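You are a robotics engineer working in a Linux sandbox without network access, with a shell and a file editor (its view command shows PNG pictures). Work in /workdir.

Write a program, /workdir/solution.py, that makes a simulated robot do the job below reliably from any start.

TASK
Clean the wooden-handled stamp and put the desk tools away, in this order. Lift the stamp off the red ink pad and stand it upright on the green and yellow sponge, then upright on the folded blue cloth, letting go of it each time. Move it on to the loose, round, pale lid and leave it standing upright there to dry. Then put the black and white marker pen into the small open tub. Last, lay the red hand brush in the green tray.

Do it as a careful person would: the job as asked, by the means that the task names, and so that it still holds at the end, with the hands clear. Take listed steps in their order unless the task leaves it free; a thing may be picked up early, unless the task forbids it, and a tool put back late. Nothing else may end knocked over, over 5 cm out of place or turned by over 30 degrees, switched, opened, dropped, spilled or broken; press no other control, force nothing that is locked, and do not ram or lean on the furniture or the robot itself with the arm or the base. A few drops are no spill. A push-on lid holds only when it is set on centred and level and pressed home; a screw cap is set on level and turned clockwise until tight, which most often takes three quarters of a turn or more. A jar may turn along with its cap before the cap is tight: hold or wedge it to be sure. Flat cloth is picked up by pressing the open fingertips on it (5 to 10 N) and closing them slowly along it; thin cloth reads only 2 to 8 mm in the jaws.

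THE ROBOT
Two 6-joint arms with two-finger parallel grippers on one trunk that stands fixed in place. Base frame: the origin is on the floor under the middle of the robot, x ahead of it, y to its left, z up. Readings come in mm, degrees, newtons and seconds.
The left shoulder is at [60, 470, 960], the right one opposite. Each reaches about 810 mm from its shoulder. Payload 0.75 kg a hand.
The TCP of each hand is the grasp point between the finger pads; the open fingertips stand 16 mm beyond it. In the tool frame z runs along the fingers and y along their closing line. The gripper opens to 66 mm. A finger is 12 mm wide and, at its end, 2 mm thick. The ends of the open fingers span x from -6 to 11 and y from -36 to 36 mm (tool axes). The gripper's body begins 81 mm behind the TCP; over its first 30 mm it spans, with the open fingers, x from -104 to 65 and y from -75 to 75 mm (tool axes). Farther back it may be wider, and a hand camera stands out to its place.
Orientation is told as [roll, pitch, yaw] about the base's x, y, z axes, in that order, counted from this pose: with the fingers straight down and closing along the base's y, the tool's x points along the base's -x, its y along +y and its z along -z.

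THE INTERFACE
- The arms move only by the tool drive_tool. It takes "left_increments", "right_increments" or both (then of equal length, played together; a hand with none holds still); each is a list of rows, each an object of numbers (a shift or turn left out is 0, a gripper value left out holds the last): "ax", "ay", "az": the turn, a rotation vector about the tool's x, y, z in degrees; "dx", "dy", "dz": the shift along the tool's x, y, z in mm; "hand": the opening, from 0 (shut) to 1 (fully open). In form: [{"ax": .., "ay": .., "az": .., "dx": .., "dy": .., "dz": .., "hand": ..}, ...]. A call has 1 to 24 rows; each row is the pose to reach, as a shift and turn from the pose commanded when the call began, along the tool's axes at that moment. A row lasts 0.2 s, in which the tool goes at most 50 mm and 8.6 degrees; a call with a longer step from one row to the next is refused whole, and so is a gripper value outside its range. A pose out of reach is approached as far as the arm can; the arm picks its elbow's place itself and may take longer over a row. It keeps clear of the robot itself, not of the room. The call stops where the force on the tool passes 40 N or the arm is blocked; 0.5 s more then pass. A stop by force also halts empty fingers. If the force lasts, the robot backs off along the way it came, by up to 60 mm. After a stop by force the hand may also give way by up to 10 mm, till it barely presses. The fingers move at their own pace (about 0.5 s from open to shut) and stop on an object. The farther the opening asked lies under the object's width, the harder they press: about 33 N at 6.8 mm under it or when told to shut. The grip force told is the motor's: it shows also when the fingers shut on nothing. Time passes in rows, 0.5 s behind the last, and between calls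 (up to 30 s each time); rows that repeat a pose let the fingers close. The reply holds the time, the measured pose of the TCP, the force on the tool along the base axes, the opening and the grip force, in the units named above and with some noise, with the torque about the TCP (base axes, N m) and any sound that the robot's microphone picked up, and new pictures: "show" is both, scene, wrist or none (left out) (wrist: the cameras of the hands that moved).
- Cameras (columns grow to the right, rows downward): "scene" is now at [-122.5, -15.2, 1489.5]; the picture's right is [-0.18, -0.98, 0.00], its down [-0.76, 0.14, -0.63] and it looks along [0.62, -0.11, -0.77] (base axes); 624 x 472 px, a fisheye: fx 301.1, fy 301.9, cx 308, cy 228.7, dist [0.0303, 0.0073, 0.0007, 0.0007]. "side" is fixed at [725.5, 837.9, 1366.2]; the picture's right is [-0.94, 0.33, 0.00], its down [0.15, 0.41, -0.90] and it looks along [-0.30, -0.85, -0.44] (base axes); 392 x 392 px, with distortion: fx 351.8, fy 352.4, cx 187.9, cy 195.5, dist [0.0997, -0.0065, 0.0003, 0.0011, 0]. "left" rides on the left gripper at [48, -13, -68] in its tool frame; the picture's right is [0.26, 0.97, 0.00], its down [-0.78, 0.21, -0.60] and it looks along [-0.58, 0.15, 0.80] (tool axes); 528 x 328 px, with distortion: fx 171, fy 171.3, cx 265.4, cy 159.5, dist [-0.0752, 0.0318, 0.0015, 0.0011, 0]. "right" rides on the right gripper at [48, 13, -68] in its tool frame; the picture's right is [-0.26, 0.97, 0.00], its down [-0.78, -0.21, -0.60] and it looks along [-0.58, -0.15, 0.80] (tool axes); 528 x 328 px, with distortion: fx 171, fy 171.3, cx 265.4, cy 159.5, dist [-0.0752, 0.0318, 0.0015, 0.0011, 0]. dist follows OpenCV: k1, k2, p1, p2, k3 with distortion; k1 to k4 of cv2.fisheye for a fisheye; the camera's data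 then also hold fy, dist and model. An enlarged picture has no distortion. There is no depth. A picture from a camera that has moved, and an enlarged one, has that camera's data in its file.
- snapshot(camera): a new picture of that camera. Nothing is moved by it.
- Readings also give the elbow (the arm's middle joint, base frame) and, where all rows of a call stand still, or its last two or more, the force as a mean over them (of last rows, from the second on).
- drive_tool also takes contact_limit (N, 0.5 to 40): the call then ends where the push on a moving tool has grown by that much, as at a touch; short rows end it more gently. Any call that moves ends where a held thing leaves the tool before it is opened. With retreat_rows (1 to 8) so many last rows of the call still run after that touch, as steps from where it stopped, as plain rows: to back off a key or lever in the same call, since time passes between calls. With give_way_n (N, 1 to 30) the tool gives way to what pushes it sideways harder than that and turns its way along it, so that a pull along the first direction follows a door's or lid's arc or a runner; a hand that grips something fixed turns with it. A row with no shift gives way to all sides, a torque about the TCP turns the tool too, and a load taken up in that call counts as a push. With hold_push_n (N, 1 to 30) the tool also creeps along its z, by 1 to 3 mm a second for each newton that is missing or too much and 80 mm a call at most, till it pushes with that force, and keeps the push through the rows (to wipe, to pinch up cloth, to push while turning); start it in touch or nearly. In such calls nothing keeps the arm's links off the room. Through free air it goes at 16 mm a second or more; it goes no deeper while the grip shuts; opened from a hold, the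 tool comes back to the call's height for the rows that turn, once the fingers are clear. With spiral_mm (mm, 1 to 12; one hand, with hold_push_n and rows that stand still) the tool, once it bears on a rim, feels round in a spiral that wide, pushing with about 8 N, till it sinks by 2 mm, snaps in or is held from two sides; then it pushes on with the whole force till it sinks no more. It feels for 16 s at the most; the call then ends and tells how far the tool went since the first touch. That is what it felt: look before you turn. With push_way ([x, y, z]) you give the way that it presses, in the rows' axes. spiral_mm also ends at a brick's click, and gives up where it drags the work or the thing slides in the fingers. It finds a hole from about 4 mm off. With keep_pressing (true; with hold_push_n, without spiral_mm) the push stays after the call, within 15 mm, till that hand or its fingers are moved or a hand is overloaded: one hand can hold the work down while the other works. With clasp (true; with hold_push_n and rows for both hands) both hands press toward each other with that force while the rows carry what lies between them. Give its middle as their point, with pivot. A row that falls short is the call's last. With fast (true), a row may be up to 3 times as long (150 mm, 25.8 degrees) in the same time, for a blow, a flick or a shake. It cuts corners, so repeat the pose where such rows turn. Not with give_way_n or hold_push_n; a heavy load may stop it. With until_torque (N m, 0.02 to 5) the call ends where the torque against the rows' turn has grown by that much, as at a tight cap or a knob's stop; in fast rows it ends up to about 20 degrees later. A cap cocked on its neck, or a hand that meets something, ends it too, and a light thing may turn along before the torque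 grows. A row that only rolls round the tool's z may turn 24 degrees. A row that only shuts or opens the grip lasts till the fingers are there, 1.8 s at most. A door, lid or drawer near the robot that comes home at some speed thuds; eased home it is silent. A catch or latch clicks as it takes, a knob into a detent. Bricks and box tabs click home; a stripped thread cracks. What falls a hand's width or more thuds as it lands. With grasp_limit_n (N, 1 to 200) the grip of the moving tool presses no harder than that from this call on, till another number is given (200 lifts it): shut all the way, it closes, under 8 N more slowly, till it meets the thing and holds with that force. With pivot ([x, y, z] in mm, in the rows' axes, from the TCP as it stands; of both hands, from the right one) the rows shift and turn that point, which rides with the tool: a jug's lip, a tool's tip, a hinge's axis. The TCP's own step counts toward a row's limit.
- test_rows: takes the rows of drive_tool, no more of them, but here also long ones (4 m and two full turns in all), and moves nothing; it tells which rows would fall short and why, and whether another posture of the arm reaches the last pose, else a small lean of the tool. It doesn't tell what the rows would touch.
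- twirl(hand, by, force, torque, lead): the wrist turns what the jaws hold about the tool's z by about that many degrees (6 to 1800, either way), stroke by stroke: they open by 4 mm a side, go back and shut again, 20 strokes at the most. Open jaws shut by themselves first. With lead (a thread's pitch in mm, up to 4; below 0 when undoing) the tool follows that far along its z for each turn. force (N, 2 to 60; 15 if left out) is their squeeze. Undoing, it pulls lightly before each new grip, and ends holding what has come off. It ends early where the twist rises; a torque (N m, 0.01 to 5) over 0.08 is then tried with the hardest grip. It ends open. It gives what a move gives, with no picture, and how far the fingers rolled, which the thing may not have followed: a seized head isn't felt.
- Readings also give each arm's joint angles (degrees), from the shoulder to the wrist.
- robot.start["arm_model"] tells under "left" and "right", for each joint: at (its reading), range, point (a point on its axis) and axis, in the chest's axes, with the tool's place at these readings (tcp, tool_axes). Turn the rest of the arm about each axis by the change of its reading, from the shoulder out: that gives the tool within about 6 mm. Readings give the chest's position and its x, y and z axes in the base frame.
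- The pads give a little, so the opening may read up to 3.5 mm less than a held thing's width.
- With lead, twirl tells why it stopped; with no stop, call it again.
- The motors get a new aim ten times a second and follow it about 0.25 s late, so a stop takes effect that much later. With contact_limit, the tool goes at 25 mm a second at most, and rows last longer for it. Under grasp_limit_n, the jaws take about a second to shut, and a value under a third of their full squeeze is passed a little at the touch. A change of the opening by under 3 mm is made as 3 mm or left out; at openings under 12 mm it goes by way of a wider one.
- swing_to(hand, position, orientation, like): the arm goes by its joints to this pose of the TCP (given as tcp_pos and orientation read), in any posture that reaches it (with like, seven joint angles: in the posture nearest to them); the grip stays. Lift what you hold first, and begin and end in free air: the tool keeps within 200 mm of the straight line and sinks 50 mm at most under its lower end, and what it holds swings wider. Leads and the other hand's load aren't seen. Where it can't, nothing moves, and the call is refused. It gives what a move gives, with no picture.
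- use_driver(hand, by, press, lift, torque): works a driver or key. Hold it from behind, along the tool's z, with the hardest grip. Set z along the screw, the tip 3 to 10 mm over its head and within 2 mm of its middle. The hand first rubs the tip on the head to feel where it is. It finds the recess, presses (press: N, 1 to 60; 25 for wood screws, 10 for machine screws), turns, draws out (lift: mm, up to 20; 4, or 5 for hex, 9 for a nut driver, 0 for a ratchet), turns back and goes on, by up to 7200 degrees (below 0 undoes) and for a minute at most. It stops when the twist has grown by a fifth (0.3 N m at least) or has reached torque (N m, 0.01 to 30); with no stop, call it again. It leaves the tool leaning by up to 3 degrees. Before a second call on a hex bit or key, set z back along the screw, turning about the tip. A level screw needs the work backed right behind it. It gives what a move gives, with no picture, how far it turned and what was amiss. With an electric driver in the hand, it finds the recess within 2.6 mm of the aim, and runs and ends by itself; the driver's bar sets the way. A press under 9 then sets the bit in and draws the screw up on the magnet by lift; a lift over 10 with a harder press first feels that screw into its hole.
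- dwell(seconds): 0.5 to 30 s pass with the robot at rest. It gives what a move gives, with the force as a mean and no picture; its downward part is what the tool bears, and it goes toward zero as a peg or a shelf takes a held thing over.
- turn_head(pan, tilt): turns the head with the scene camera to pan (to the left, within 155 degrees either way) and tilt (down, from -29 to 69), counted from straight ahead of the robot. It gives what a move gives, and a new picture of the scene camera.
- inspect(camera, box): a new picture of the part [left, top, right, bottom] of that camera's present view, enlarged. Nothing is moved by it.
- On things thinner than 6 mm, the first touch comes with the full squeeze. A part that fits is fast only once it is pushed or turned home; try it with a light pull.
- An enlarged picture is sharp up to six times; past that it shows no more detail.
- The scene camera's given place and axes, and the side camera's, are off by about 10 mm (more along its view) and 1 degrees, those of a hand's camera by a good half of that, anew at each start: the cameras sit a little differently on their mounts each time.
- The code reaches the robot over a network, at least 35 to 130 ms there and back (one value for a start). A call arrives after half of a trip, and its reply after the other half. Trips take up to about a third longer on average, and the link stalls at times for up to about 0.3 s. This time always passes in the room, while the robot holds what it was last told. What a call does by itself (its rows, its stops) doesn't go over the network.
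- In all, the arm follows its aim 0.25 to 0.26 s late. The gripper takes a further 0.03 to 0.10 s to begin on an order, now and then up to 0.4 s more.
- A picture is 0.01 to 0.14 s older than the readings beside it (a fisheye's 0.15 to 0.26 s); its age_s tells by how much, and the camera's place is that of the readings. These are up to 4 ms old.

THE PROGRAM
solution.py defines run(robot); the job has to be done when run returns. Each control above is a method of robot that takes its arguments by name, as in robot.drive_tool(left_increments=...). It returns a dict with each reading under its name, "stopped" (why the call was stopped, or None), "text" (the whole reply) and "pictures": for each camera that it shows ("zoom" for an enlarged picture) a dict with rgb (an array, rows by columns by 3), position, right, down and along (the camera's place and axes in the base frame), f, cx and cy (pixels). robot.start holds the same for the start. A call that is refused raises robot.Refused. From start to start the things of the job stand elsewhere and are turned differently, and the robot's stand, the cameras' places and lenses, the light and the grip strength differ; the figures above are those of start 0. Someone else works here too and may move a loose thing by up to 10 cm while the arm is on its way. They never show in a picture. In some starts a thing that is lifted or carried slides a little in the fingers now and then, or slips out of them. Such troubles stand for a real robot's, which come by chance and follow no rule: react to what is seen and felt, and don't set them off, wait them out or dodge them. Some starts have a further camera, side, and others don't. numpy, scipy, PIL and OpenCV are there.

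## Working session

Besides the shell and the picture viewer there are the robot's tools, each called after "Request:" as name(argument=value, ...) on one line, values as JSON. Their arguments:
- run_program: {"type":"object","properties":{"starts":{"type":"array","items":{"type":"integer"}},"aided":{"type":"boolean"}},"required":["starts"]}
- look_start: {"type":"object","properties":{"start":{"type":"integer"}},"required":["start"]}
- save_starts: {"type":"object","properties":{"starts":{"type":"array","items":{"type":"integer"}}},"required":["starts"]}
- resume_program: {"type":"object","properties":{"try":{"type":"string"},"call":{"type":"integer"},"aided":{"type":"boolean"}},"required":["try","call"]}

Start 0 reads:
time: 0.0
left_tcp_pos: [295.1, 197.1, 1113.8]
left_orientation: [0.5, 0.4, 0.0]
left_ft_force: [0.3, -1.0, 0.3]
left_wrist_torque: [0.02, 0.06, 0.01]
left_finger_gap: 66.1
left_gripper_force: 0.0
left_joint angles: [49.3, 1.5, 0.0, 77.9, 0.0, 101.3, 49.2]
left_elbow: [104.1, 419.2, 1258.1]
right_tcp_pos: [269.3, -106.2, 1113.5]
right_orientation: [-0.4, 0.4, 0.0]
right_ft_force: [0.5, 0.9, 0.6]
right_wrist_torque: [0.01, 0.01, 0.01]
right_finger_gap: 66.1
right_gripper_force: 0.1
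right_joint angles: [60.0, 14.3, 0.0, 60.8, 0.2, 105.5, 60.0]
right_elbow: [126.1, -355.9, 1236.0]
chest position: [0.0, 0.1, 959.9]
chest axes: [[1.0, 0.0, 0.0], [0.0, 1.0, 0.0], [0.0, 0.0, 1.0]]
head pan, tilt: [-10.2, 50.7]
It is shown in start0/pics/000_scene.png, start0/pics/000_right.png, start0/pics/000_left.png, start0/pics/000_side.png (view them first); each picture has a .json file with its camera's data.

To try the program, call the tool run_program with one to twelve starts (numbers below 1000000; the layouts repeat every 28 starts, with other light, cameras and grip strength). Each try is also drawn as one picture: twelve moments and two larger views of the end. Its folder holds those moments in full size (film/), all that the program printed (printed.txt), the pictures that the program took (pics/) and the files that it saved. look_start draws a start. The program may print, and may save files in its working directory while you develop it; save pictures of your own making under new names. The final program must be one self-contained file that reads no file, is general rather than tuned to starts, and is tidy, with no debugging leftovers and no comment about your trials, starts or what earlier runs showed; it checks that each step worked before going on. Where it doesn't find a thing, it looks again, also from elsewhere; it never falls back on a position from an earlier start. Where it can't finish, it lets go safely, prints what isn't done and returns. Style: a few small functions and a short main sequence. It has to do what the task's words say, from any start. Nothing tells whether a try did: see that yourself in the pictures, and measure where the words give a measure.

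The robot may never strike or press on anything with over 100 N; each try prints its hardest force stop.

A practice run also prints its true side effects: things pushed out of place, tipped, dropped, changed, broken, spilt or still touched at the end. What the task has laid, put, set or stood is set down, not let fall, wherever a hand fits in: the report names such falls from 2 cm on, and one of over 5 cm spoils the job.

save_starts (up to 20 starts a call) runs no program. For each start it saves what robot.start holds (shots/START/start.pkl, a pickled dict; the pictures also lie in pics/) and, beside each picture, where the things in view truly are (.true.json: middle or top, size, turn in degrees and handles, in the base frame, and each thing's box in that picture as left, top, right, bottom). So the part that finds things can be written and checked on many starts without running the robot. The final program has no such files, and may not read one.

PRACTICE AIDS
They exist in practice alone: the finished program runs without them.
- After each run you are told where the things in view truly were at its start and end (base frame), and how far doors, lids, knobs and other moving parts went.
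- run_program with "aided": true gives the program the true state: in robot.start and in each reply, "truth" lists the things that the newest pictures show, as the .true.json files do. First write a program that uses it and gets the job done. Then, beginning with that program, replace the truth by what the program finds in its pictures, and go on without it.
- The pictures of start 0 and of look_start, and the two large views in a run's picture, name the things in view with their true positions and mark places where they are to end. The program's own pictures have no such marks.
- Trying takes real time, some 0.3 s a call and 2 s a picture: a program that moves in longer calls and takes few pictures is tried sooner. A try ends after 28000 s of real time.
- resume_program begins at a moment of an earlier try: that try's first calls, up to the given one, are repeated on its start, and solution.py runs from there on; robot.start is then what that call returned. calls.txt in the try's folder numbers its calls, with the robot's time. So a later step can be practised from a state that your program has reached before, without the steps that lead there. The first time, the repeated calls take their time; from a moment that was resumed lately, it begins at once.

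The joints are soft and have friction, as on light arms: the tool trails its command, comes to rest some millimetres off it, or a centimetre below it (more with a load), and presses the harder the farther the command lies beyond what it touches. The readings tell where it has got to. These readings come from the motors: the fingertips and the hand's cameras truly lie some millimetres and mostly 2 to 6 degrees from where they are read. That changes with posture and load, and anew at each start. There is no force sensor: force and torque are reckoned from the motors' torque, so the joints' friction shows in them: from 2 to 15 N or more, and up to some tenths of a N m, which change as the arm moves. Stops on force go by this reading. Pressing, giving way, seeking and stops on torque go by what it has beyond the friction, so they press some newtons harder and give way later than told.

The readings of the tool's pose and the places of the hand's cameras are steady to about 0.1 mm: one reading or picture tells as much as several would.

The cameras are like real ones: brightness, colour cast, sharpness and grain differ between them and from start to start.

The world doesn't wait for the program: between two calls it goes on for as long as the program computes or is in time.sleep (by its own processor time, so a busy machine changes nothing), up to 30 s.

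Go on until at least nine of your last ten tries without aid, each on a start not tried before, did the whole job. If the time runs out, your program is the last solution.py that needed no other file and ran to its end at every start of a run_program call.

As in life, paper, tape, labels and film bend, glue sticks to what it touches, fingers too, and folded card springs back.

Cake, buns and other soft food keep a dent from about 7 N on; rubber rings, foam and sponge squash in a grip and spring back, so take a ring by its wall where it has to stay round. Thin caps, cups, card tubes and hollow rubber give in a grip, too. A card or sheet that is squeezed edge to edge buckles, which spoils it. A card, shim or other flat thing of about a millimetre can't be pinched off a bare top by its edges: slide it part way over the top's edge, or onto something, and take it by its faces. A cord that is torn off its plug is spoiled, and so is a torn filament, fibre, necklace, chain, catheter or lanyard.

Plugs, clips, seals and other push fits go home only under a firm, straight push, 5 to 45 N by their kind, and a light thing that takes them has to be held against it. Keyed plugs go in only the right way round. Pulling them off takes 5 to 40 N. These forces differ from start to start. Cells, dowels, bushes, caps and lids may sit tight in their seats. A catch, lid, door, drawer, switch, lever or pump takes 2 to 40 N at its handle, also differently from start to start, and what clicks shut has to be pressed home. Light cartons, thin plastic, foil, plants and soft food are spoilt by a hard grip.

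```bash
cd /workdir; ls -laR . | head -50; cat start0/pics/*.json; nproc; python3 -c "import cv2, numpy, scipy; print(cv2.__version__, numpy.__version__, scipy.__version__)"
```

```text
.:
total 16
drwxr-xr-x  4 agent agent 4096 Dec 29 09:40 .
drwxr-xr-x 22 root  root  4096 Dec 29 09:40 ..
drwxr-xr-x  2 agent agent 4096 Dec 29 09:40 pics
drwxr-xr-x  3 agent agent 4096 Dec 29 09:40 start0

./pics:
total 8
drwxr-xr-x 2 agent agent 4096 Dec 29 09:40 .
drwxr-xr-x 4 agent agent 4096 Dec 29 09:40 ..

./start0:
total 12
drwxr-xr-x 3 agent agent 4096 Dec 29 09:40 .
drwxr-xr-x 4 agent agent 4096 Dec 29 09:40 ..
drwxr-xr-x 2 agent agent 4096 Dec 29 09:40 pics

./start0/pics:
total 1180
drwxr-xr-x 2 agent agent   4096 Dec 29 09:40 .
drwxr-xr-x 3 agent agent   4096 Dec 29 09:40 ..
-rw-r--r-- 1 agent agent    273 Jan  1  1970 000_left.json
-rw-r--r-- 1 agent agent 241220 Jan  1  1970 000_left.png
-rw-r--r-- 1 agent agent    276 Jan  1  1970 000_right.json
-rw-r--r-- 1 agent agent 273548 Jan  1  1970 000_right.png
-rw-r--r-- 1 agent agent    271 Jan  1  1970 000_scene.json
-rw-r--r-- 1 agent agent 418349 Jan  1  1970 000_scene.png
-rw-r--r-- 1 agent agent    274 Jan  1  1970 000_side.json
-rw-r--r-- 1 agent agent 241816 Jan  1  1970 000_side.png
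{"position": [248.2, 183.8, 1182.5], "right": [-0.256, 0.9666, 0.0105], "down": [0.7794, 0.1999, 0.5938], "along": [0.5719, 0.1602, -0.8045], "f": 171.0, "cx": 265.4, "cy": 159.5, "fy": 171.3, "dist": [-0.0752, 0.0318, 0.0015, 0.0011, 0], "model": "radial", "age_s": 0.019}{"position": [221.7, -93.3, 1181.2], "right": [0.2559, 0.9667, -0.0083], "down": [0.7796, -0.2012, 0.5931], "along": [0.5717, -0.1582, -0.8051], "f": 171.0, "cx": 265.4, "cy": 159.5, "fy": 171.3, "dist": [-0.0752, 0.0318, 0.0015, 0.0011, 0], "model": "radial", "age_s": 0.042}{"position": [-122.5, -15.2, 1489.5], "right": [-0.1773, -0.9841, 0.0], "down": [-0.7619, 0.1373, -0.633], "along": [0.623, -0.1123, -0.7741], "f": 301.1, "cx": 308.0, "cy": 228.7, "fy": 301.9, "dist": [0.0303, 0.0073, 0.0007, 0.0007], "model": "fisheye", "age_s": 0.214}{"position": [725.5, 837.9, 1366.2], "right": [-0.9428, 0.3335, 0.0], "down": [0.1466, 0.4145, -0.8982], "along": [-0.2995, -0.8468, -0.4396], "f": 351.8, "cx": 187.9, "cy": 195.5, "fy": 352.4, "dist": [0.0997, -0.0065, 0.0003, 0.0011, 0], "model": "radial", "age_s": 0.095}2
4.12.0 2.3.5 1.16.1
```

View /workdir/start0/pics/000_scene.png

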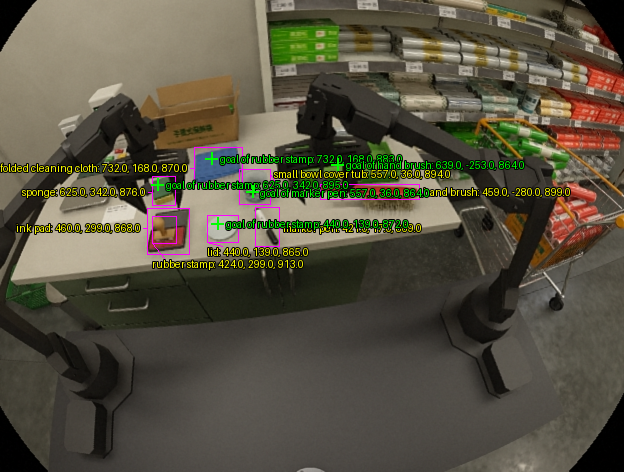

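View /workdir/start0/pics/000_right.png

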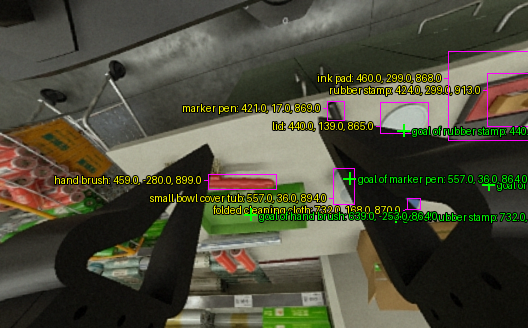

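View /workdir/start0/pics/000_left.png

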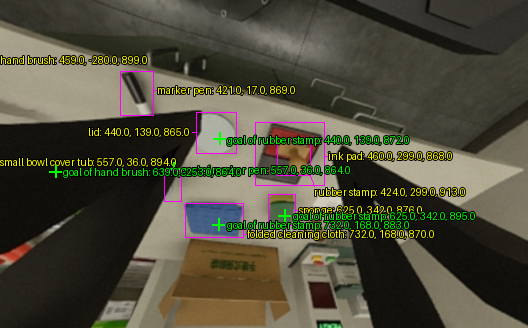

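View /workdir/start0/pics/000_side.png

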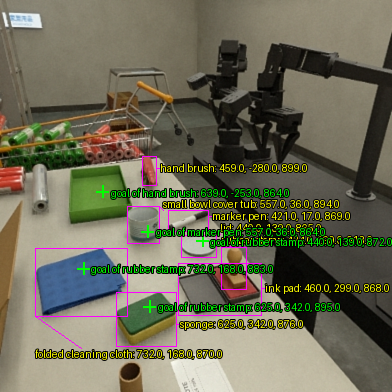

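Request:
save_starts(starts=[0,1,2,3,4,5,6,7,8,9,10,11,12,13,14,15,16,17,18,19])

```text
shots/0: start.pkl, pics/000_scene.true.json, pics/000_right.true.json, pics/000_left.true.json, pics/000_side.true.json
shots/1: start.pkl, pics/000_scene.true.json, pics/000_right.true.json, pics/000_left.true.json, pics/000_side.true.json
shots/2: start.pkl, pics/000_scene.true.json, pics/000_right.true.json, pics/000_left.true.json, pics/000_side.true.json
shots/3: start.pkl, pics/000_scene.true.json, pics/000_right.true.json, pics/000_left.true.json, pics/000_side.true.json
shots/4: start.pkl, pics/000_scene.true.json, pics/000_right.true.json, pics/000_left.true.json, pics/000_side.true.json
shots/5: start.pkl, pics/000_scene.true.json, pics/000_right.true.json, pics/000_left.true.json, pics/000_side.true.json
shots/6: start.pkl, pics/000_scene.true.json, pics/000_right.true.json, pics/000_left.true.json, pics/000_side.true.json
shots/7: start.pkl, pics/000_scene.true.json, pics/000_right.true.json, pics/000_left.true.json, pics/000_side.true.json
shots/8: start.pkl, pics/000_scene.true.json, pics/000_right.true.json, pics/000_left.true.json, pics/000_side.true.json
shots/9: start.pkl, pics/000_scene.true.json, pics/000_right.true.json, pics/000_left.true.json, pics/000_side.true.json
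shots/10: start.pkl, pics/000_scene.true.json, pics/000_right.true.json, pics/000_left.true.json, pics/000_side.true.json
shots/11: start.pkl, pics/000_scene.true.json, pics/000_right.true.json, pics/000_left.true.json, pics/000_side.true.json
shots/12: start.pkl, pics/000_scene.true.json, pics/000_right.true.json, pics/000_left.true.json, pics/000_side.true.json
shots/13: start.pkl, pics/000_scene.true.json, pics/000_right.true.json, pics/000_left.true.json, pics/000_side.true.json
shots/14: start.pkl, pics/000_scene.true.json, pics/000_right.true.json, pics/000_left.true.json, pics/000_side.true.json
shots/15: start.pkl, pics/000_scene.true.json, pics/000_right.true.json, pics/000_left.true.json, pics/000_side.true.json
shots/16: start.pkl, pics/000_scene.true.json, pics/000_right.true.json, pics/000_left.true.json, pics/000_side.true.json
shots/17: start.pkl, pics/000_scene.true.json, pics/000_right.true.json, pics/000_left.true.json, pics/000_side.true.json
shots/18: start.pkl, pics/000_scene.true.json, pics/000_right.true.json, pics/000_left.true.json, pics/000_side.true.json
shots/19: start.pkl, pics/000_scene.true.json, pics/000_right.true.json, pics/000_left.true.json, pics/000_side.true.json
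```

```bash
cd /workdir; ls -R shots | head -40; cat shots/0/pics/*scene*.true.json
```

```text
shots:
0
1
10
11
12
13
14
15
16
17
18
19
2
3
4
5
6
7
8
9

shots/0:
pics
start.pkl

shots/0/pics:
000_left.json
000_left.png
000_left.true.json
000_right.json
000_right.png
000_right.true.json
000_scene.json
000_scene.png
000_scene.true.json
000_side.json
000_side.png
000_side.true.json

{"time_s": 0.0, "things": [{"name": "rubber stamp", "centre": [424.0, 299.0, 913.0], "size": [62.0, 32.0, 78.0], "yaw": -90.0, "tilt": 0, "foot_top_z": [874.0, 952.0], "handles": [[424.0, 299.0, 935.0]], "box": [152, 216, 176, 243]}, {"name": "sponge", "centre": [625.0, 342.0, 876.0], "corners": [[676.0, 323.0, 863.0], [661.0, 382.0, 877.0], [574.0, 361.0, 889.0], [589.0, 302.0, 877.0]], "top_z": 892.0, "box": [152, 176, 175, 205]}, {"name": "folded cleaning cloth", "centre": [732.0, 168.0, 870.0], "size": [161.0, 168.0, 20.0], "yaw": -83.0, "tilt": 0, "foot_top_z": [859.0, 881.0], "box": [194, 147, 242, 184]}, {"name": "lid", "centre": [440.0, 139.0, 865.0], "size": [90.0, 90.0, 10.0], "yaw": -90.0, "tilt": 0, "foot_top_z": [860.0, 869.0], "box": [207, 215, 238, 242]}, {"name": "marker pen", "centre": [421.0, 17.0, 869.0], "size": [135.0, 20.0, 18.0], "yaw": -161.0, "tilt": 0, "foot_top_z": [860.0, 878.0], "box": [255, 207, 279, 246]}, {"name": "tub", "top": [557.0, 36.0, 864.0], "size": [53.0, 53.0], "yaw": -102.0}, {"name": "hand brush", "centre": [459.0, -280.0, 899.0], "size": [284.0, 36.0, 78.0], "yaw": -99.0, "tilt": 0, "foot_top_z": [860.0, 938.0], "handles": [[473.0, -196.0, 923.0]], "box": [320, 184, 419, 199]}, {"name": "display tray", "top": [639.0, -253.0, 864.0], "size": [327.0, 167.0], "yaw": -94.0}, {"name": "ink pad", "centre": [460.0, 299.0, 868.0], "size": [110.0, 144.0, 16.0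], "yaw": -90.0, "tilt": 0, "foot_top_z": [860.0, 876.0], "box": [147, 208, 189, 254]}, {"name": "small bowl cover tub", "centre": [557.0, 36.0, 894.0], "size": [82.0, 82.0, 67.0], "yaw": -102.0, "tilt": 0, "foot_top_z": [860.0, 927.0], "box": [239, 169, 270, 204]}]}
```

Request:
save_starts(starts=[20,21,22,23,24,25,26,27,28,29,30,31,32,33,34,35,36,37,38,39])

```text
shots/20: start.pkl, pics/000_scene.true.json, pics/000_right.true.json, pics/000_left.true.json, pics/000_side.true.json
shots/21: start.pkl, pics/000_scene.true.json, pics/000_right.true.json, pics/000_left.true.json, pics/000_side.true.json
shots/22: start.pkl, pics/000_scene.true.json, pics/000_right.true.json, pics/000_left.true.json, pics/000_side.true.json
shots/23: start.pkl, pics/000_scene.true.json, pics/000_right.true.json, pics/000_left.true.json, pics/000_side.true.json
shots/24: start.pkl, pics/000_scene.true.json, pics/000_right.true.json, pics/000_left.true.json, pics/000_side.true.json
shots/25: start.pkl, pics/000_scene.true.json, pics/000_right.true.json, pics/000_left.true.json, pics/000_side.true.json
shots/26: start.pkl, pics/000_scene.true.json, pics/000_right.true.json, pics/000_left.true.json, pics/000_side.true.json
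shots/27: start.pkl, pics/000_scene.true.json, pics/000_right.true.json, pics/000_left.true.json, pics/000_side.true.json
shots/28: start.pkl, pics/000_scene.true.json, pics/000_right.true.json, pics/000_left.true.json, pics/000_side.true.json
shots/29: start.pkl, pics/000_scene.true.json, pics/000_right.true.json, pics/000_left.true.json, pics/000_side.true.json
shots/30: start.pkl, pics/000_scene.true.json, pics/000_right.true.json, pics/000_left.true.json, pics/000_side.true.json
shots/31: start.pkl, pics/000_scene.true.json, pics/000_right.true.json, pics/000_left.true.json, pics/000_side.true.json
shots/32: start.pkl, pics/000_scene.true.json, pics/000_right.true.json, pics/000_left.true.json, pics/000_side.true.json
shots/33: start.pkl, pics/000_scene.true.json, pics/000_right.true.json, pics/000_left.true.json, pics/000_side.true.json
shots/34: start.pkl, pics/000_scene.true.json, pics/000_right.true.json, pics/000_left.true.json, pics/000_side.true.json
shots/35: start.pkl, pics/000_scene.true.json, pics/000_right.true.json, pics/000_left.true.json, pics/000_side.true.json
shots/36: start.pkl, pics/000_scene.true.json, pics/000_right.true.json, pics/000_left.true.json, pics/000_side.true.json
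shots/37: start.pkl, pics/000_scene.true.json, pics/000_right.true.json, pics/000_left.true.json, pics/000_side.true.json
shots/38: start.pkl, pics/000_scene.true.json, pics/000_right.true.json, pics/000_left.true.json, pics/000_side.true.json
shots/39: start.pkl, pics/000_scene.true.json, pics/000_right.true.json, pics/000_left.true.json, pics/000_side.true.json
```

```bash
cd /workdir; cat > t1.py <<'E'
import pickle, json, numpy as np
s=pickle.load(open('shots/0/start.pkl','rb'))
for k,v in s.items():
    if k=='pictures':
        for c,p in v.items(): print(c,{a:(b if a!='rgb' else b.shape) for a,b in p.items()})
    else: print(k,':',v)
for i in range(40):
    s=pickle.load(open(f'shots/{i}/start.pkl','rb'))
    print(i, list(s['pictures']), s['left_tcp_pos'], s['left_orientation'], s['right_tcp_pos'], s['right_orientation'], s['pictures']['scene']['position'], s.get('head pan, tilt'), s.get('chest position'))
E
python3 t1.py
```

```text
stopped : None
text : time: 0.0
left_tcp_pos: [295.1, 197.1, 1113.8]
left_orientation: [0.5, 0.4, 0.0]
left_ft_force: [0.3, -1.0, 0.3]
left_wrist_torque: [0.02, 0.06, 0.01]
left_finger_gap: 66.1
left_gripper_force: 0.0
left_joint angles: [49.3, 1.5, 0.0, 77.9, 0.0, 101.3, 49.2]
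left_elbow: [104.1, 419.2, 1258.1]
right_tcp_pos: [269.3, -106.2, 1113.5]
right_orientation: [-0.4, 0.4, 0.0]
right_ft_force: [0.5, 0.9, 0.6]
right_wrist_torque: [0.01, 0.01, 0.01]
right_finger_gap: 66.1
right_gripper_force: 0.1
right_joint angles: [60.0, 14.3, 0.0, 60.8, 0.2, 105.5, 60.0]
right_elbow: [126.1, -355.9, 1236.0]
chest position: [0.0, 0.1, 959.9]
chest axes: [[1.0, 0.0, 0.0], [0.0, 1.0, 0.0], [0.0, 0.0, 1.0]]
head pan, tilt: [-10.2, 50.7]
time : 0.0
left_tcp_pos : [295.1, 197.1, 1113.8]
left_orientation : [0.5, 0.4, 0.0]
left_ft_force : [0.3, -1.0, 0.3]
left_wrist_torque : [0.02, 0.06, 0.01]
left_finger_gap : 66.1
left_gripper_force : 0.0
left_joint angles : [49.3, 1.5, 0.0, 77.9, 0.0, 101.3, 49.2]
left_elbow : [104.1, 419.2, 1258.1]
right_tcp_pos : [269.3, -106.2, 1113.5]
right_orientation : [-0.4, 0.4, 0.0]
right_ft_force : [0.5, 0.9, 0.6]
right_wrist_torque : [0.01, 0.01, 0.01]
right_finger_gap : 66.1
right_gripper_force : 0.1
right_joint angles : [60.0, 14.3, 0.0, 60.8, 0.2, 105.5, 60.0]
right_elbow : [126.1, -355.9, 1236.0]
chest position : [0.0, 0.1, 959.9]
chest axes : [[1.0, 0.0, 0.0], [0.0, 1.0, 0.0], [0.0, 0.0, 1.0]]
head pan, tilt : [-10.2, 50.7]
scene {'position': array([-122.5,  -15.2, 1489.5]), 'right': array([-0.1773, -0.9841,  0.    ]), 'down': array([-0.7619,  0.1373, -0.633 ]), 'along': array([ 0.623 , -0.1123, -0.7741]), 'f': 301.1, 'cx': 308.0, 'cy': 228.7, 'fy': 301.9, 'dist': array([0.0303, 0.0073, 0.0007, 0.0007]), 'model': 'fisheye', 'age_s': 0.214, 'rgb': (472, 624, 3)}
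right {'position': array([ 221.7,  -93.3, 1181.2]), 'right': array([ 0.2559,  0.9667, -0.0083]), 'down': array([ 0.7796, -0.2012,  0.5931]), 'along': array([ 0.5717, -0.1582, -0.8051]), 'f': 171.0, 'cx': 265.4, 'cy': 159.5, 'fy': 171.3, 'dist': array([-0.0752,  0.0318,  0.0015,  0.0011,  0.    ]), 'model': 'radial', 'age_s': 0.042, 'rgb': (328, 528, 3)}
left {'position': array([ 248.2,  183.8, 1182.5]), 'right': array([-0.256 ,  0.9666,  0.0105]), 'down': array([0.7794, 0.1999, 0.5938]), 'along': array([ 0.5719,  0.1602, -0.8045]), 'f': 171.0, 'cx': 265.4, 'cy': 159.5, 'fy': 171.3, 'dist': array([-0.0752,  0.0318,  0.0015,  0.0011,  0.    ]), 'model': 'radial', 'age_s': 0.019, 'rgb': (328, 528, 3)}
side {'position': array([ 725.5,  837.9, 1366.2]), 'right': array([-0.9428,  0.3335,  0.    ]), 'down': array([ 0.1466,  0.4145, -0.8982]), 'along': array([-0.2995, -0.8468, -0.4396]), 'f': 351.8, 'cx': 187.9, 'cy': 195.5, 'fy': 352.4, 'dist': array([ 0.0997, -0.0065,  0.0003,  0.0011,  0.    ]), 'model': 'radial', 'age_s': 0.095, 'rgb': (392, 392, 3)}
arm_model : {'left': {'at': [49.28, 1.53, 0.0, 77.86, -0.03, 101.26, 49.21], 'range': [[-175.0, 175.0], [-104.0, 70.0], [0.0, 0.0], [2.0, 178.0], [-175.0, 175.0], [-105.0, 126.0], [-175.0, 175.0]], 'point': [[60.0, 470.0, -48.0], [60.0, 470.0, 0.0], [60.0, 470.0, 0.0], [104.0, 418.8, 298.3], [232.3, 269.8, 335.1], [296.4, 195.3, 353.6], [295.7, 196.2, 248.8]], 'axis': [[0.0, 0.0, -1.0], [0.758, 0.6523, 0.0], [0.0, 0.0, 0.0], [0.758, 0.6523, 0.0], [-0.6411, 0.745, -0.1842], [0.7579, 0.6524, 0.0005], [0.007, -0.0089, 0.9999]], 'slides': [False, False, False, False, False, False, False], 'tcp': [295.1, 197.1, 153.8], 'tool_axes': [[-1.0, 0.0004, 0.0062], [0.0004, 1.0, 0.0089], [-0.0062, 0.0089, -0.9999]]}, 'right': {'at': [60.03, 14.28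, 0.0, 60.8, 0.16, 105.48, 60.02], 'range': [[-175.0, 175.0], [-104.0, 70.0], [0.0, 0.0], [2.0, 178.0], [-175.0, 175.0], [-105.0, 126.0], [-175.0, 175.0]], 'point': [[60.0, -470.0, -48.1], [60.0, -470.0, 0.0], [60.0, -470.0, 0.0], [125.8, -355.9, 276.0], [222.3, -188.5, 327.5], [270.6, -104.8, 353.3], [269.8, -105.5, 248.5]], 'axis': [[0.0, 0.0, 1.0], [-0.8663, 0.4995, 0.0], [0.0, 0.0, 0.0], [-0.8663, 0.4995, 0.0], [0.4827, 0.8371, 0.2574], [-0.8667, 0.4989, 0.0027], [-0.0072, -0.0072, -0.9999]], 'slides': [False, False, False, False, False, False, False], 'tcp': [269.2, -106.2, 153.5], 'tool_axes': [[-1.0, -0.0002, 0.0064], [-0.0002, 1.0, -0.0072], [-0.0064, -0.0072, -1.0]]}}
0 ['scene', 'right', 'left', 'side'] [295.1, 197.1, 1113.8] [0.5, 0.4, 0.0] [269.3, -106.2, 1113.5] [-0.4, 0.4, 0.0] [-122.5  -15.2 1489.5] [-10.2, 50.7] [0.0, 0.1, 959.9]
1 ['scene', 'right', 'left', 'side'] [300.4, 469.8, 1157.7] [0.1, 0.5, 0.1] [288.0, -303.8, 1150.7] [-0.3, 0.4, 0.0] [-117.9  -20.4 1497.4] [-12.9, 45.6] [0.0, -0.1, 959.9]
2 ['scene', 'right', 'left', 'side'] [396.8, 469.8, 1110.7] [0.0, 0.5, 0.2] [312.8, -338.8, 1114.9] [-0.3, 0.4, 0.0] [-1.3140e+02  5.0000e-01  1.4779e+03] [0.4, 58.9] [0.2, -0.0, 959.9]
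3 ['scene', 'right', 'left', 'side'] [396.8, 470.5, 1111.7] [0.0, 0.6, -0.1] [323.9, -265.2, 1114.7] [-0.3, 0.2, 0.1] [-104.8  -12.  1522. ] [-6.7, 31.2] [0.0, -0.0, 959.9]
4 ['scene', 'right', 'left', 'side'] [300.7, 470.3, 1157.3] [0.0, 0.4, -0.1] [304.1, -287.4, 1161.9] [-0.3, 0.4, 0.0] [-133.8  -51.7 1494.8] [-35.3, 47.3] [-0.1, 0.1, 960.0]
5 ['scene', 'right', 'left', 'side'] [300.3, 470.0, 1157.9] [0.1, 0.5, 0.1] [276.3, -222.9, 1150.7] [-0.4, 0.4, 0.1] [-106.2  -14.4 1519. ] [-8.1, 32.9] [-0.1, -0.0, 959.9]
6 ['scene', 'right', 'left', 'side'] [283.3, 63.5, 1112.1] [0.7, 0.4, -0.2] [253.3, -140.8, 1135.9] [-0.5, 0.4, 0.1] [-1.4560e+02  1.2000e+00  1.4661e+03] [1.1, 68.8] [-0.2, -0.1, 959.8]
7 ['scene', 'right', 'left', 'side'] [300.7, 469.8, 1158.6] [0.0, 0.3, 0.1] [283.3, -386.1, 1185.7] [-0.1, 0.2, 0.2] [-114.3  -12.5 1501. ] [-7.7, 43.4] [-0.1, 0.0, 960.1]
8 ['scene', 'right', 'left', 'side'] [313.7, 165.9, 1113.3] [0.6, 0.4, 0.0] [276.2, -89.3, 1112.7] [-0.6, 0.2, 0.0] [-103.7  -26.  1537.2] [-14.1, 22.9] [-0.0, -0.0, 960.0]
9 ['scene', 'right', 'left', 'side'] [300.3, 470.4, 1157.6] [-0.1, 0.5, 0.0] [340.2, -399.5, 1154.6] [-0.2, 0.4, 0.0] [-1.4040e+02  1.0000e-01  1.4699e+03] [0.1, 65.3] [-0.1, -0.2, 960.0]
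10 ['scene', 'right', 'left', 'side'] [278.3, 82.7, 1112.4] [0.7, 0.5, -0.1] [270.0, -104.7, 1113.0] [-0.5, 0.4, 0.1] [-118.   -40.6 1509.1] [-24.6, 38.5] [-0.0, 0.0, 960.0]
11 ['scene', 'right', 'left', 'side'] [281.4, 73.4, 1112.4] [0.6, 0.3, 0.0] [300.7, -187.7, 1113.9] [-0.4, 0.4, 0.0] [-105.5  -17.2 1522. ] [-9.6, 31.2] [-0.1, 0.0, 960.2]
12 ['scene', 'right', 'left', 'side'] [281.9, 70.0, 1111.8] [0.8, 0.4, -0.1] [294.2, -197.4, 1135.5] [-0.5, 0.4, 0.1] [-145.7    2.  1466.1] [1.8, 68.8] [0.1, 0.1, 959.9]
13 ['scene', 'right', 'left', 'side'] [300.4, 469.7, 1158.2] [0.0, 0.3, 0.1] [272.5, -366.0, 1164.2] [-0.2, 0.3, 0.0] [-117.   -35.5 1506.9] [-21.6, 39.8] [0.0, 0.0, 960.0]
14 ['scene', 'right', 'left', 'side'] [300.7, 469.8, 1158.3] [0.1, 0.3, 0.1] [300.9, -290.9, 1177.8] [-0.3, 0.4, 0.1] [-107.9  -18.5 1516.1] [-10.6, 34.5] [-0.2, 0.1, 960.1]
15 ['scene', 'right', 'left', 'side'] [300.3, 470.3, 1158.1] [0.0, 0.3, -0.2] [309.6, -318.4, 1180.4] [-0.3, 0.4, 0.2] [-145.7    3.2 1466.1] [2.9, 68.8] [-0.1, 0.1, 960.1]
16 ['scene', 'right', 'left', 'side'] [279.0, 80.2, 1112.4] [0.6, 0.4, -0.1] [308.5, -173.4, 1113.2] [-0.5, 0.5, 0.1] [-111.8  -13.  1505.6] [-7.8, 40.6] [0.2, 0.0, 960.0]
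17 ['scene', 'right', 'left', 'side'] [396.9, 470.6, 1110.6] [0.0, 0.5, -0.1] [365.2, -442.6, 1114.5] [-0.2, 0.5, 0.0] [-114.2  -45.9 1523.7] [-26.3, 30.1] [0.0, 0.1, 960.1]
18 ['scene', 'right', 'left', 'side'] [396.6, 469.4, 1111.3] [0.0, 0.6, 0.0] [331.5, -432.2, 1114.7] [-0.2, 0.4, -0.1] [-104.9  -14.3 1522.6] [-8.0, 30.8] [0.0, 0.0, 960.0]
19 ['scene', 'right', 'left', 'side'] [284.1, 59.9, 1112.0] [0.7, 0.3, -0.1] [299.5, -189.7, 1114.2] [-0.4, 0.4, 0.1] [-134.6  -16.3 1476.5] [-12.7, 60.0] [-0.0, -0.1, 960.1]
20 ['scene', 'right', 'left', 'side'] [300.4, 470.5, 1158.6] [-0.1, 0.2, -0.1] [273.2, -226.5, 1147.0] [-0.5, 0.3, 0.0] [-107.3  -21.9 1519.5] [-12.4, 32.5] [0.0, -0.0, 959.9]
21 ['scene', 'right', 'left', 'side'] [396.6, 470.1, 1109.2] [0.0, 0.6, -0.1] [278.2, -364.2, 1114.8] [-0.2, 0.3, 0.0] [-106.5  -27.2 1526.1] [-15.1, 28.9] [0.1, 0.1, 960.0]
22 ['scene', 'right', 'left', 'side'] [300.2, 470.2, 1158.4] [0.0, 0.3, -0.2] [313.7, -343.5, 1148.6] [-0.3, 0.2, -0.1] [-1.083e+02 -8.000e-01  1.511e+03] [-0.5, 37.4] [0.0, -0.1, 960.2]
23 ['scene', 'right', 'left', 'side'] [300.6, 469.8, 1158.0] [0.1, 0.4, 0.1] [266.2, -323.4, 1169.6] [-0.3, 0.3, 0.1] [-119.8  -51.6 1517.6] [-30.6, 33.6] [0.1, -0.1, 960.0]
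24 ['scene', 'right', 'left', 'side'] [300.6, 469.7, 1157.9] [0.0, 0.4, 0.1] [347.8, -420.0, 1165.5] [-0.1, 0.5, 0.1] [-124.9  -13.7 1486.2] [-9.5, 53.0] [-0.1, 0.1, 959.9]
25 ['scene', 'right', 'left', 'side'] [300.3, 469.7, 1157.9] [0.1, 0.4, 0.0] [308.9, -282.8, 1163.6] [-0.2, 0.3, 0.0] [-144.4  -28.2 1471.7] [-24.3, 63.8] [-0.1, 0.1, 960.1]
26 ['scene', 'right', 'left', 'side'] [284.6, 58.4, 1112.4] [0.7, 0.3, -0.1] [302.1, -185.5, 1141.0] [-0.5, 0.3, 0.0] [-120.7  -20.2 1493.4] [-13.2, 48.2] [-0.1, 0.1, 960.0]
27 ['scene', 'right', 'left', 'side'] [278.5, 81.5, 1112.5] [0.6, 0.4, -0.1] [291.1, -202.0, 1114.5] [-0.5, 0.3, 0.0] [-136.3  -39.3 1483.5] [-29.1, 54.9] [0.1, 0.1, 960.0]
28 ['scene', 'right', 'left', 'side'] [266.7, 115.2, 1113.2] [0.6, 0.3, 0.0] [268.7, -108.5, 1113.8] [-0.5, 0.4, 0.1] [-105.3    2.8 1518.6] [1.6, 33.1] [0.2, 0.1, 959.9]
29 ['scene', 'right', 'left', 'side'] [396.9, 469.7, 1110.2] [0.1, 0.6, 0.1] [360.1, -367.7, 1114.8] [-0.2, 0.4, 0.0] [-134.   -11.5 1476.2] [-8.9, 60.2] [-0.0, -0.1, 960.0]
30 ['scene', 'right', 'left', 'side'] [397.0, 470.0, 1110.3] [0.0, 0.5, 0.2] [395.3, -407.7, 1114.1] [-0.2, 0.6, 0.0] [-121.5  -11.9 1489.9] [-7.9, 50.4] [0.1, 0.1, 960.0]
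31 ['scene', 'right', 'left', 'side'] [300.4, 470.1, 1157.9] [0.0, 0.4, -0.1] [310.1, -281.7, 1171.7] [-0.4, 0.3, 0.0] [-109.8   -8.8 1508.7] [-5.2, 38.8] [-0.0, -0.1, 959.9]
32 ['scene', 'right', 'left', 'side'] [286.0, 50.7, 1112.0] [0.7, 0.4, -0.1] [285.7, -208.9, 1115.0] [-0.3, 0.3, 0.0] [-116.2  -15.1 1498.5] [-9.4, 44.9] [0.1, 0.0, 960.1]
33 ['scene', 'right', 'left', 'side'] [287.3, 42.4, 1111.6] [0.8, 0.4, -0.1] [331.5, -255.6, 1114.2] [-0.4, 0.4, 0.1] [-136.4   -8.4 1473.6] [-6.8, 62.2] [0.0, -0.4, 960.1]
34 ['scene', 'right', 'left', 'side'] [275.7, 91.2, 1113.0] [0.6, 0.3, -0.1] [250.7, -145.2, 1113.8] [-0.4, 0.3, 0.1] [-108.4   -4.9 1511.2] [-2.9, 37.3] [-0.1, -0.2, 960.0]
35 ['scene', 'right', 'left', 'side'] [300.4, 469.5, 1158.4] [0.0, 0.3, 0.1] [320.5, -489.6, 1149.7] [0.1, 0.3, -0.1] [-113.1  -26.1 1508.5] [-15.5, 38.9] [-0.0, 0.0, 960.0]
36 ['scene', 'right', 'left', 'side'] [303.6, 183.6, 1113.6] [0.5, 0.4, -0.1] [281.4, -71.6, 1112.4] [-0.7, 0.4, 0.0] [-104.1   -3.4 1522.2] [-1.9, 31.1] [-0.1, -0.1, 960.1]
37 ['scene', 'right', 'left', 'side'] [300.2, 470.3, 1157.8] [-0.1, 0.5, 0.0] [310.5, -370.1, 1180.2] [-0.3, 0.3, 0.0] [-146.6  -20.9 1467.9] [-19.1, 67.1] [-0.1, 0.1, 960.1]
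38 ['scene', 'right', 'left', 'side'] [281.9, 70.3, 1112.1] [0.7, 0.4, -0.1] [303.6, -181.9, 1114.1] [-0.4, 0.5, 0.1] [-145.2    1.8 1466.5] [1.7, 68.5] [0.1, -0.2, 960.1]
39 ['scene', 'right', 'left', 'side'] [282.1, 69.7, 1112.8] [0.6, 0.3, -0.1] [298.4, -191.5, 1114.2] [-0.4, 0.4, 0.0] [-133.1   -8.7 1476.7] [-6.7, 59.8] [-0.0, 0.0, 960.1]
```

```bash
cd /workdir; cat > t2.py <<'E'
import pickle, json, numpy as np, glob, cv2
def truth(i):
    d={}
    for f in sorted(glob.glob(f'shots/{i}/pics/*.true.json')):
        for t in json.load(open(f))['things']: d.setdefault(t['name'],t)
    return d
names=set()
for i in range(40): names|=set(truth(i))
print(names)
for n in sorted(names):
    print('==',n)
    for i in range(40):
        t=truth(i).get(n)
        if t: print(i,{k:v for k,v in t.items() if k not in('name','box','corners')})
E
python3 t2.py | sed 's/\.0//g' > truths.txt; grep -A40 '== rubber stamp' truths.txt; grep -A40 '== hand brush' truths.txt; head -1 truths.txt
python3 - <<'E'
import cv2, numpy as np
for cam,n,cols in (('side',20,5),('scene',12,3)):
  for k in range(2):
    ims=[cv2.imread(f'/workdir/shots/{i}/pics/000_{cam}.png') for i in range(k*n,k*n+n)]
    h,w=ims[0].shape[:2]
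    ims=[cv2.putText(cv2.resize(m,(w,h)),str(k*n+j),(5,25),0,0.9,(0,255,255),2) for j,m in enumerate(ims)]
    cv2.imwrite(f'/workdir/m_{cam}{k}.png',np.vstack([np.hstack(ims[r:r+cols]) for r in range(0,n,cols)]))
E
```

```text
== rubber stamp
0 {'centre': [424, 299, 913], 'size': [62, 32, 78], 'yaw': -90, 'tilt': 0, 'foot_top_z': [874, 952], 'handles': [[424, 299, 935]]}
1 {'centre': [274, 118, 913], 'size': [62, 32, 78], 'yaw': -90, 'tilt': 0, 'foot_top_z': [874, 952], 'handles': [[274, 118, 935]]}
2 {'centre': [274, 88, 913], 'size': [62, 32, 78], 'yaw': -90, 'tilt': 0, 'foot_top_z': [874, 952], 'handles': [[274, 88, 935]]}
3 {'centre': [274, 105, 913], 'size': [62, 32, 78], 'yaw': -90, 'tilt': 0, 'foot_top_z': [874, 952], 'handles': [[274, 105, 935]]}
4 {'centre': [274, 108, 913], 'size': [62, 32, 78], 'yaw': -90, 'tilt': 0, 'foot_top_z': [874, 952], 'handles': [[274, 108, 935]]}
5 {'centre': [324, 124, 913], 'size': [62, 32, 78], 'yaw': -90, 'tilt': 0, 'foot_top_z': [874, 952], 'handles': [[324, 124, 935]]}
6 {'centre': [242, 180, 913], 'size': [62, 32, 78], 'yaw': -90, 'tilt': 0, 'foot_top_z': [874, 952], 'handles': [[242, 180, 935]]}
7 {'centre': [274, 21, 913], 'size': [62, 32, 78], 'yaw': -90, 'tilt': 0, 'foot_top_z': [874, 952], 'handles': [[274, 21, 935]]}
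8 {'centre': [424, 296, 913], 'size': [62, 32, 78], 'yaw': -90, 'tilt': 0, 'foot_top_z': [874, 952], 'handles': [[424, 296, 935]]}
9 {'centre': [274, 104, 913], 'size': [62, 32, 78], 'yaw': -90, 'tilt': 0, 'foot_top_z': [874, 952], 'handles': [[274, 104, 935]]}
10 {'centre': [324, 218, 913], 'size': [62, 32, 78], 'yaw': -90, 'tilt': 0, 'foot_top_z': [874, 952], 'handles': [[324, 218, 935]]}
11 {'centre': [274, 214, 913], 'size': [62, 32, 78], 'yaw': -90, 'tilt': 0, 'foot_top_z': [874, 952], 'handles': [[274, 214, 935]]}
12 {'centre': [324, 218, 913], 'size': [62, 32, 78], 'yaw': -90, 'tilt': 0, 'foot_top_z': [874, 952], 'handles': [[324, 218, 935]]}
13 {'centre': [274, 18, 913], 'size': [62, 32, 78], 'yaw': -90, 'tilt': 0, 'foot_top_z': [874, 952], 'handles': [[274, 18, 935]]}
14 {'centre': [274, 84, 913], 'size': [62, 32, 78], 'yaw': -90, 'tilt': 0, 'foot_top_z': [874, 952], 'handles': [[274, 84, 935]]}
15 {'centre': [274, 124, 913], 'size': [62, 32, 78], 'yaw': -90, 'tilt': 0, 'foot_top_z': [874, 952], 'handles': [[274, 124, 935]]}
16 {'centre': [274, 183, 913], 'size': [62, 32, 78], 'yaw': -90, 'tilt': 0, 'foot_top_z': [874, 952], 'handles': [[274, 183, 935]]}
17 {'centre': [274, 85, 913], 'size': [62, 32, 78], 'yaw': -90, 'tilt': 0, 'foot_top_z': [874, 952], 'handles': [[274, 85, 935]]}
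18 {'centre': [274, 38, 913], 'size': [62, 32, 78], 'yaw': -90, 'tilt': 0, 'foot_top_z': [874, 952], 'handles': [[274, 38, 935]]}
19 {'centre': [274, 191, 913], 'size': [62, 32, 78], 'yaw': -90, 'tilt': 0, 'foot_top_z': [874, 952], 'handles': [[274, 191, 935]]}
20 {'centre': [274, 116, 913], 'size': [62, 32, 78], 'yaw': -90, 'tilt': 0, 'foot_top_z': [874, 952], 'handles': [[274, 116, 935]]}
21 {'centre': [274, 67, 913], 'size': [62, 32, 78], 'yaw': -90, 'tilt': 0, 'foot_top_z': [874, 952], 'handles': [[274, 67, 935]]}
22 {'centre': [274, 71, 913], 'size': [62, 32, 78], 'yaw': -90, 'tilt': 0, 'foot_top_z': [874, 952], 'handles': [[274, 71, 935]]}
23 {'centre': [274, 88, 913], 'size': [62, 32, 78], 'yaw': -90, 'tilt': 0, 'foot_top_z': [874, 952], 'handles': [[274, 88, 935]]}
24 {'centre': [274, 28, 913], 'size': [62, 32, 78], 'yaw': -90, 'tilt': 0, 'foot_top_z': [874, 952], 'handles': [[274, 28, 935]]}
25 {'centre': [274, 99, 913], 'size': [62, 32, 78], 'yaw': -90, 'tilt': 0, 'foot_top_z': [874, 952], 'handles': [[274, 99, 935]]}
26 {'centre': [274, 193, 913], 'size': [62, 32, 78], 'yaw': -90, 'tilt': 0, 'foot_top_z': [874, 952], 'handles': [[274, 193, 935]]}
27 {'centre': [274, 179, 913], 'size': [62, 32, 78], 'yaw': -90, 'tilt': 0, 'foot_top_z': [874, 952], 'handles': [[274, 179, 935]]}
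28 {'centre': [424, 299, 913], 'size': [62, 32, 78], 'yaw': -90, 'tilt': 0, 'foot_top_z': [874, 952], 'handles': [[424, 299, 935]]}
29 {'centre': [274, 118, 913], 'size': [62, 32, 78], 'yaw': -90, 'tilt': 0, 'foot_top_z': [874, 952], 'handles': [[274, 118, 935]]}
30 {'centre': [274, 88, 913], 'size': [62, 32, 78], 'yaw': -90, 'tilt': 0, 'foot_top_z': [874, 952], 'handles': [[274, 88, 935]]}
31 {'centre': [274, 105, 913], 'size': [62, 32, 78], 'yaw': -90, 'tilt': 0, 'foot_top_z': [874, 952], 'handles': [[274, 105, 935]]}
32 {'centre': [274, 108, 913], 'size': [62, 32, 78], 'yaw': -90, 'tilt': 0, 'foot_top_z': [874, 952], 'handles': [[274, 108, 935]]}
33 {'centre': [324, 124, 913], 'size': [62, 32, 78], 'yaw': -90, 'tilt': 0, 'foot_top_z': [874, 952], 'handles': [[324, 124, 935]]}
34 {'centre': [242, 180, 913], 'size': [62, 32, 78], 'yaw': -90, 'tilt': 0, 'foot_top_z': [874, 952], 'handles': [[242, 180, 935]]}
35 {'centre': [274, 21, 913], 'size': [62, 32, 78], 'yaw': -90, 'tilt': 0, 'foot_top_z': [874, 952], 'handles': [[274, 21, 935]]}
36 {'centre': [424, 296, 913], 'size': [62, 32, 78], 'yaw': -90, 'tilt': 0, 'foot_top_z': [874, 952], 'handles': [[424, 296, 935]]}
37 {'centre': [274, 104, 913], 'size': [62, 32, 78], 'yaw': -90, 'tilt': 0, 'foot_top_z': [874, 952], 'handles': [[274, 104, 935]]}
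38 {'centre': [324, 218, 913], 'size': [62, 32, 78], 'yaw': -90, 'tilt': 0, 'foot_top_z': [874, 952], 'handles': [[324, 218, 935]]}
39 {'centre': [274, 214, 913], 'size': [62, 32, 78], 'yaw': -90, 'tilt': 0, 'foot_top_z': [874, 952], 'handles': [[274, 214, 935]]}
== hand brush
0 {'centre': [459, -280, 899], 'size': [284, 36, 78], 'yaw': -99, 'tilt': 0, 'foot_top_z': [860, 938], 'handles': [[473, -196, 923]]}
1 {'centre': [279, -454, 899], 'size': [284, 36, 78], 'yaw': 82, 'tilt': 0, 'foot_top_z': [860, 938], 'handles': [[267, -538, 923]]}
2 {'centre': [280, -411, 899], 'size': [284, 36, 78], 'yaw': -90, 'tilt': 0, 'foot_top_z': [860, 938], 'handles': [[280, -327, 923]]}
3 {'centre': [251, -505, 899], 'size': [284, 36, 78], 'yaw': 79, 'tilt': 0, 'foot_top_z': [860, 938], 'handles': [[235, -588, 923]]}
4 {'centre': [241, -438, 899], 'size': [284, 36, 78], 'yaw': 87, 'tilt': 0, 'foot_top_z': [860, 938], 'handles': [[237, -522, 923]]}
5 {'centre': [271, -384, 899], 'size': [284, 36, 78], 'yaw': -93, 'tilt': 0, 'foot_top_z': [860, 938], 'handles': [[275, -300, 923]]}
6 {'centre': [227, -414, 899], 'size': [284, 36, 78], 'yaw': -86, 'tilt': 0, 'foot_top_z': [860, 938], 'handles': [[221, -329, 923]]}
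7 {'centre': [282, -572, 899], 'size': [284, 36, 78], 'yaw': 83, 'tilt': 0, 'foot_top_z': [860, 938], 'handles': [[271, -656, 923]]}
8 {'centre': [383, -387, 899], 'size': [284, 36, 78], 'yaw': 79, 'tilt': 0, 'foot_top_z': [860, 938], 'handles': [[367, -470, 923]]}
9 {'centre': [260, -563, 899], 'size': [284, 36, 78], 'yaw': 99, 'tilt': 0, 'foot_top_z': [860, 938], 'handles': [[274, -647, 923]]}
10 {'centre': [330, -281, 899], 'size': [284, 36, 78], 'yaw': -90, 'tilt': 0, 'foot_top_z': [860, 938], 'handles': [[330, -197, 923]]}
11 {'centre': [243, -412, 899], 'size': [284, 36, 78], 'yaw': 94, 'tilt': 0, 'foot_top_z': [860, 938], 'handles': [[248, -496, 923]]}
12 {'centre': [281, -412, 899], 'size': [284, 36, 78], 'yaw': 87, 'tilt': 0, 'foot_top_z': [860, 938], 'handles': [[277, -496, 923]]}
13 {'centre': [260, -550, 899], 'size': [284, 36, 78], 'yaw': 73, 'tilt': 0, 'foot_top_z': [860, 938], 'handles': [[235, -631, 923]]}
14 {'centre': [255, -545, 899], 'size': [284, 36, 78], 'yaw': 89, 'tilt': 0, 'foot_top_z': [860, 938], 'handles': [[254, -630, 923]]}
15 {'centre': [280, -375, 899], 'size': [284, 36, 78], 'yaw': -90, 'tilt': 0, 'foot_top_z': [860, 938], 'handles': [[280, -291, 923]]}
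16 {'centre': [236, -432, 899], 'size': [284, 36, 78], 'yaw': 94, 'tilt': 0, 'foot_top_z': [860, 938], 'handles': [[242, -517, 923]]}
17 {'centre': [264, -472, 899], 'size': [284, 36, 78], 'yaw': -116, 'tilt': 0, 'foot_top_z': [860, 938], 'handles': [[301, -396, 923]]}
18 {'centre': [232, -593, 899], 'size': [284, 36, 78], 'yaw': -91, 'tilt': 0, 'foot_top_z': [860, 938], 'handles': [[233, -509, 923]]}
19 {'centre': [280, -368, 899], 'size': [284, 36, 78], 'yaw': 76, 'tilt': 0, 'foot_top_z': [860, 938], 'handles': [[259, -450, 923]]}
20 {'centre': [248, -516, 899], 'size': [284, 36, 78], 'yaw': 85, 'tilt': 0, 'foot_top_z': [860, 938], 'handles': [[240, -601, 923]]}
21 {'centre': [244, -495, 899], 'size': [284, 36, 78], 'yaw': -93, 'tilt': 0, 'foot_top_z': [860, 938], 'handles': [[249, -411, 923]]}
22 {'centre': [315, -644, 899], 'size': [284, 36, 78], 'yaw': 90, 'tilt': 0, 'foot_top_z': [860, 938], 'handles': [[315, -728, 923]]}
23 {'centre': [309, -431, 899], 'size': [284, 36, 78], 'yaw': -84, 'tilt': 0, 'foot_top_z': [860, 938], 'handles': [[301, -346, 923]]}
24 {'centre': [300, -546, 899], 'size': [284, 36, 78], 'yaw': 87, 'tilt': 0, 'foot_top_z': [860, 938], 'handles': [[296, -630, 923]]}
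25 {'centre': [285, -492, 899], 'size': [284, 36, 78], 'yaw': -105, 'tilt': 0, 'foot_top_z': [860, 938], 'handles': [[307, -411, 923]]}
26 {'centre': [267, -320, 899], 'size': [284, 36, 78], 'yaw': -89, 'tilt': 0, 'foot_top_z': [860, 938], 'handles': [[265, -236, 923]]}
27 {'centre': [236, -414, 899], 'size': [284, 36, 78], 'yaw': 102, 'tilt': 0, 'foot_top_z': [860, 938], 'handles': [[253, -497, 923]]}
28 {'centre': [459, -280, 899], 'size': [284, 36, 78], 'yaw': -100, 'tilt': 0, 'foot_top_z': [860, 938], 'handles': [[473, -197, 923]]}
29 {'centre': [279, -454, 899], 'size': [284, 36, 78], 'yaw': 82, 'tilt': 0, 'foot_top_z': [860, 938], 'handles': [[267, -538, 923]]}
30 {'centre': [280, -411, 899], 'size': [284, 36, 78], 'yaw': -90, 'tilt': 0, 'foot_top_z': [860, 938], 'handles': [[280, -327, 923]]}
31 {'centre': [251, -505, 899], 'size': [284, 36, 78], 'yaw': 79, 'tilt': 0, 'foot_top_z': [860, 938], 'handles': [[235, -588, 923]]}
32 {'centre': [241, -438, 899], 'size': [284, 36, 78], 'yaw': 87, 'tilt': 0, 'foot_top_z': [860, 938], 'handles': [[237, -522, 923]]}
33 {'centre': [271, -384, 899], 'size': [284, 36, 78], 'yaw': -93, 'tilt': 0, 'foot_top_z': [860, 938], 'handles': [[275, -300, 923]]}
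34 {'centre': [227, -414, 899], 'size': [284, 36, 78], 'yaw': -86, 'tilt': 0, 'foot_top_z': [860, 938], 'handles': [[221, -329, 923]]}
35 {'centre': [282, -572, 899], 'size': [284, 36, 78], 'yaw': 83, 'tilt': 0, 'foot_top_z': [860, 938], 'handles': [[272, -656, 923]]}
36 {'centre': [383, -387, 899], 'size': [284, 36, 78], 'yaw': 79, 'tilt': 0, 'foot_top_z': [860, 938], 'handles': [[367, -470, 923]]}
37 {'centre': [260, -563, 899], 'size': [284, 36, 78], 'yaw': 99, 'tilt': 0, 'foot_top_z': [860, 938], 'handles': [[274, -647, 923]]}
38 {'centre': [330, -281, 899], 'size': [284, 36, 78], 'yaw': -90, 'tilt': 0, 'foot_top_z': [860, 938], 'handles': [[330, -197, 923]]}
39 {'centre': [243, -412, 899], 'size': [284, 36, 78], 'yaw': 94, 'tilt': 0, 'foot_top_z': [860, 938], 'handles': [[248, -496, 923]]}
{'lid', 'marker pen', 'display tray', 'delivery note', 'folded cleaning cloth', 'ink pad', 'small bowl cover tub', 'empty label core', 'kitchen scale tare button', 'print key', 'slim tear-off film roll', 'top bench drawer', 'front carton flap', 'clear key', 'hand brush', 'rubber stamp', 'tub', 'sponge', 'kitchen scale'}
```

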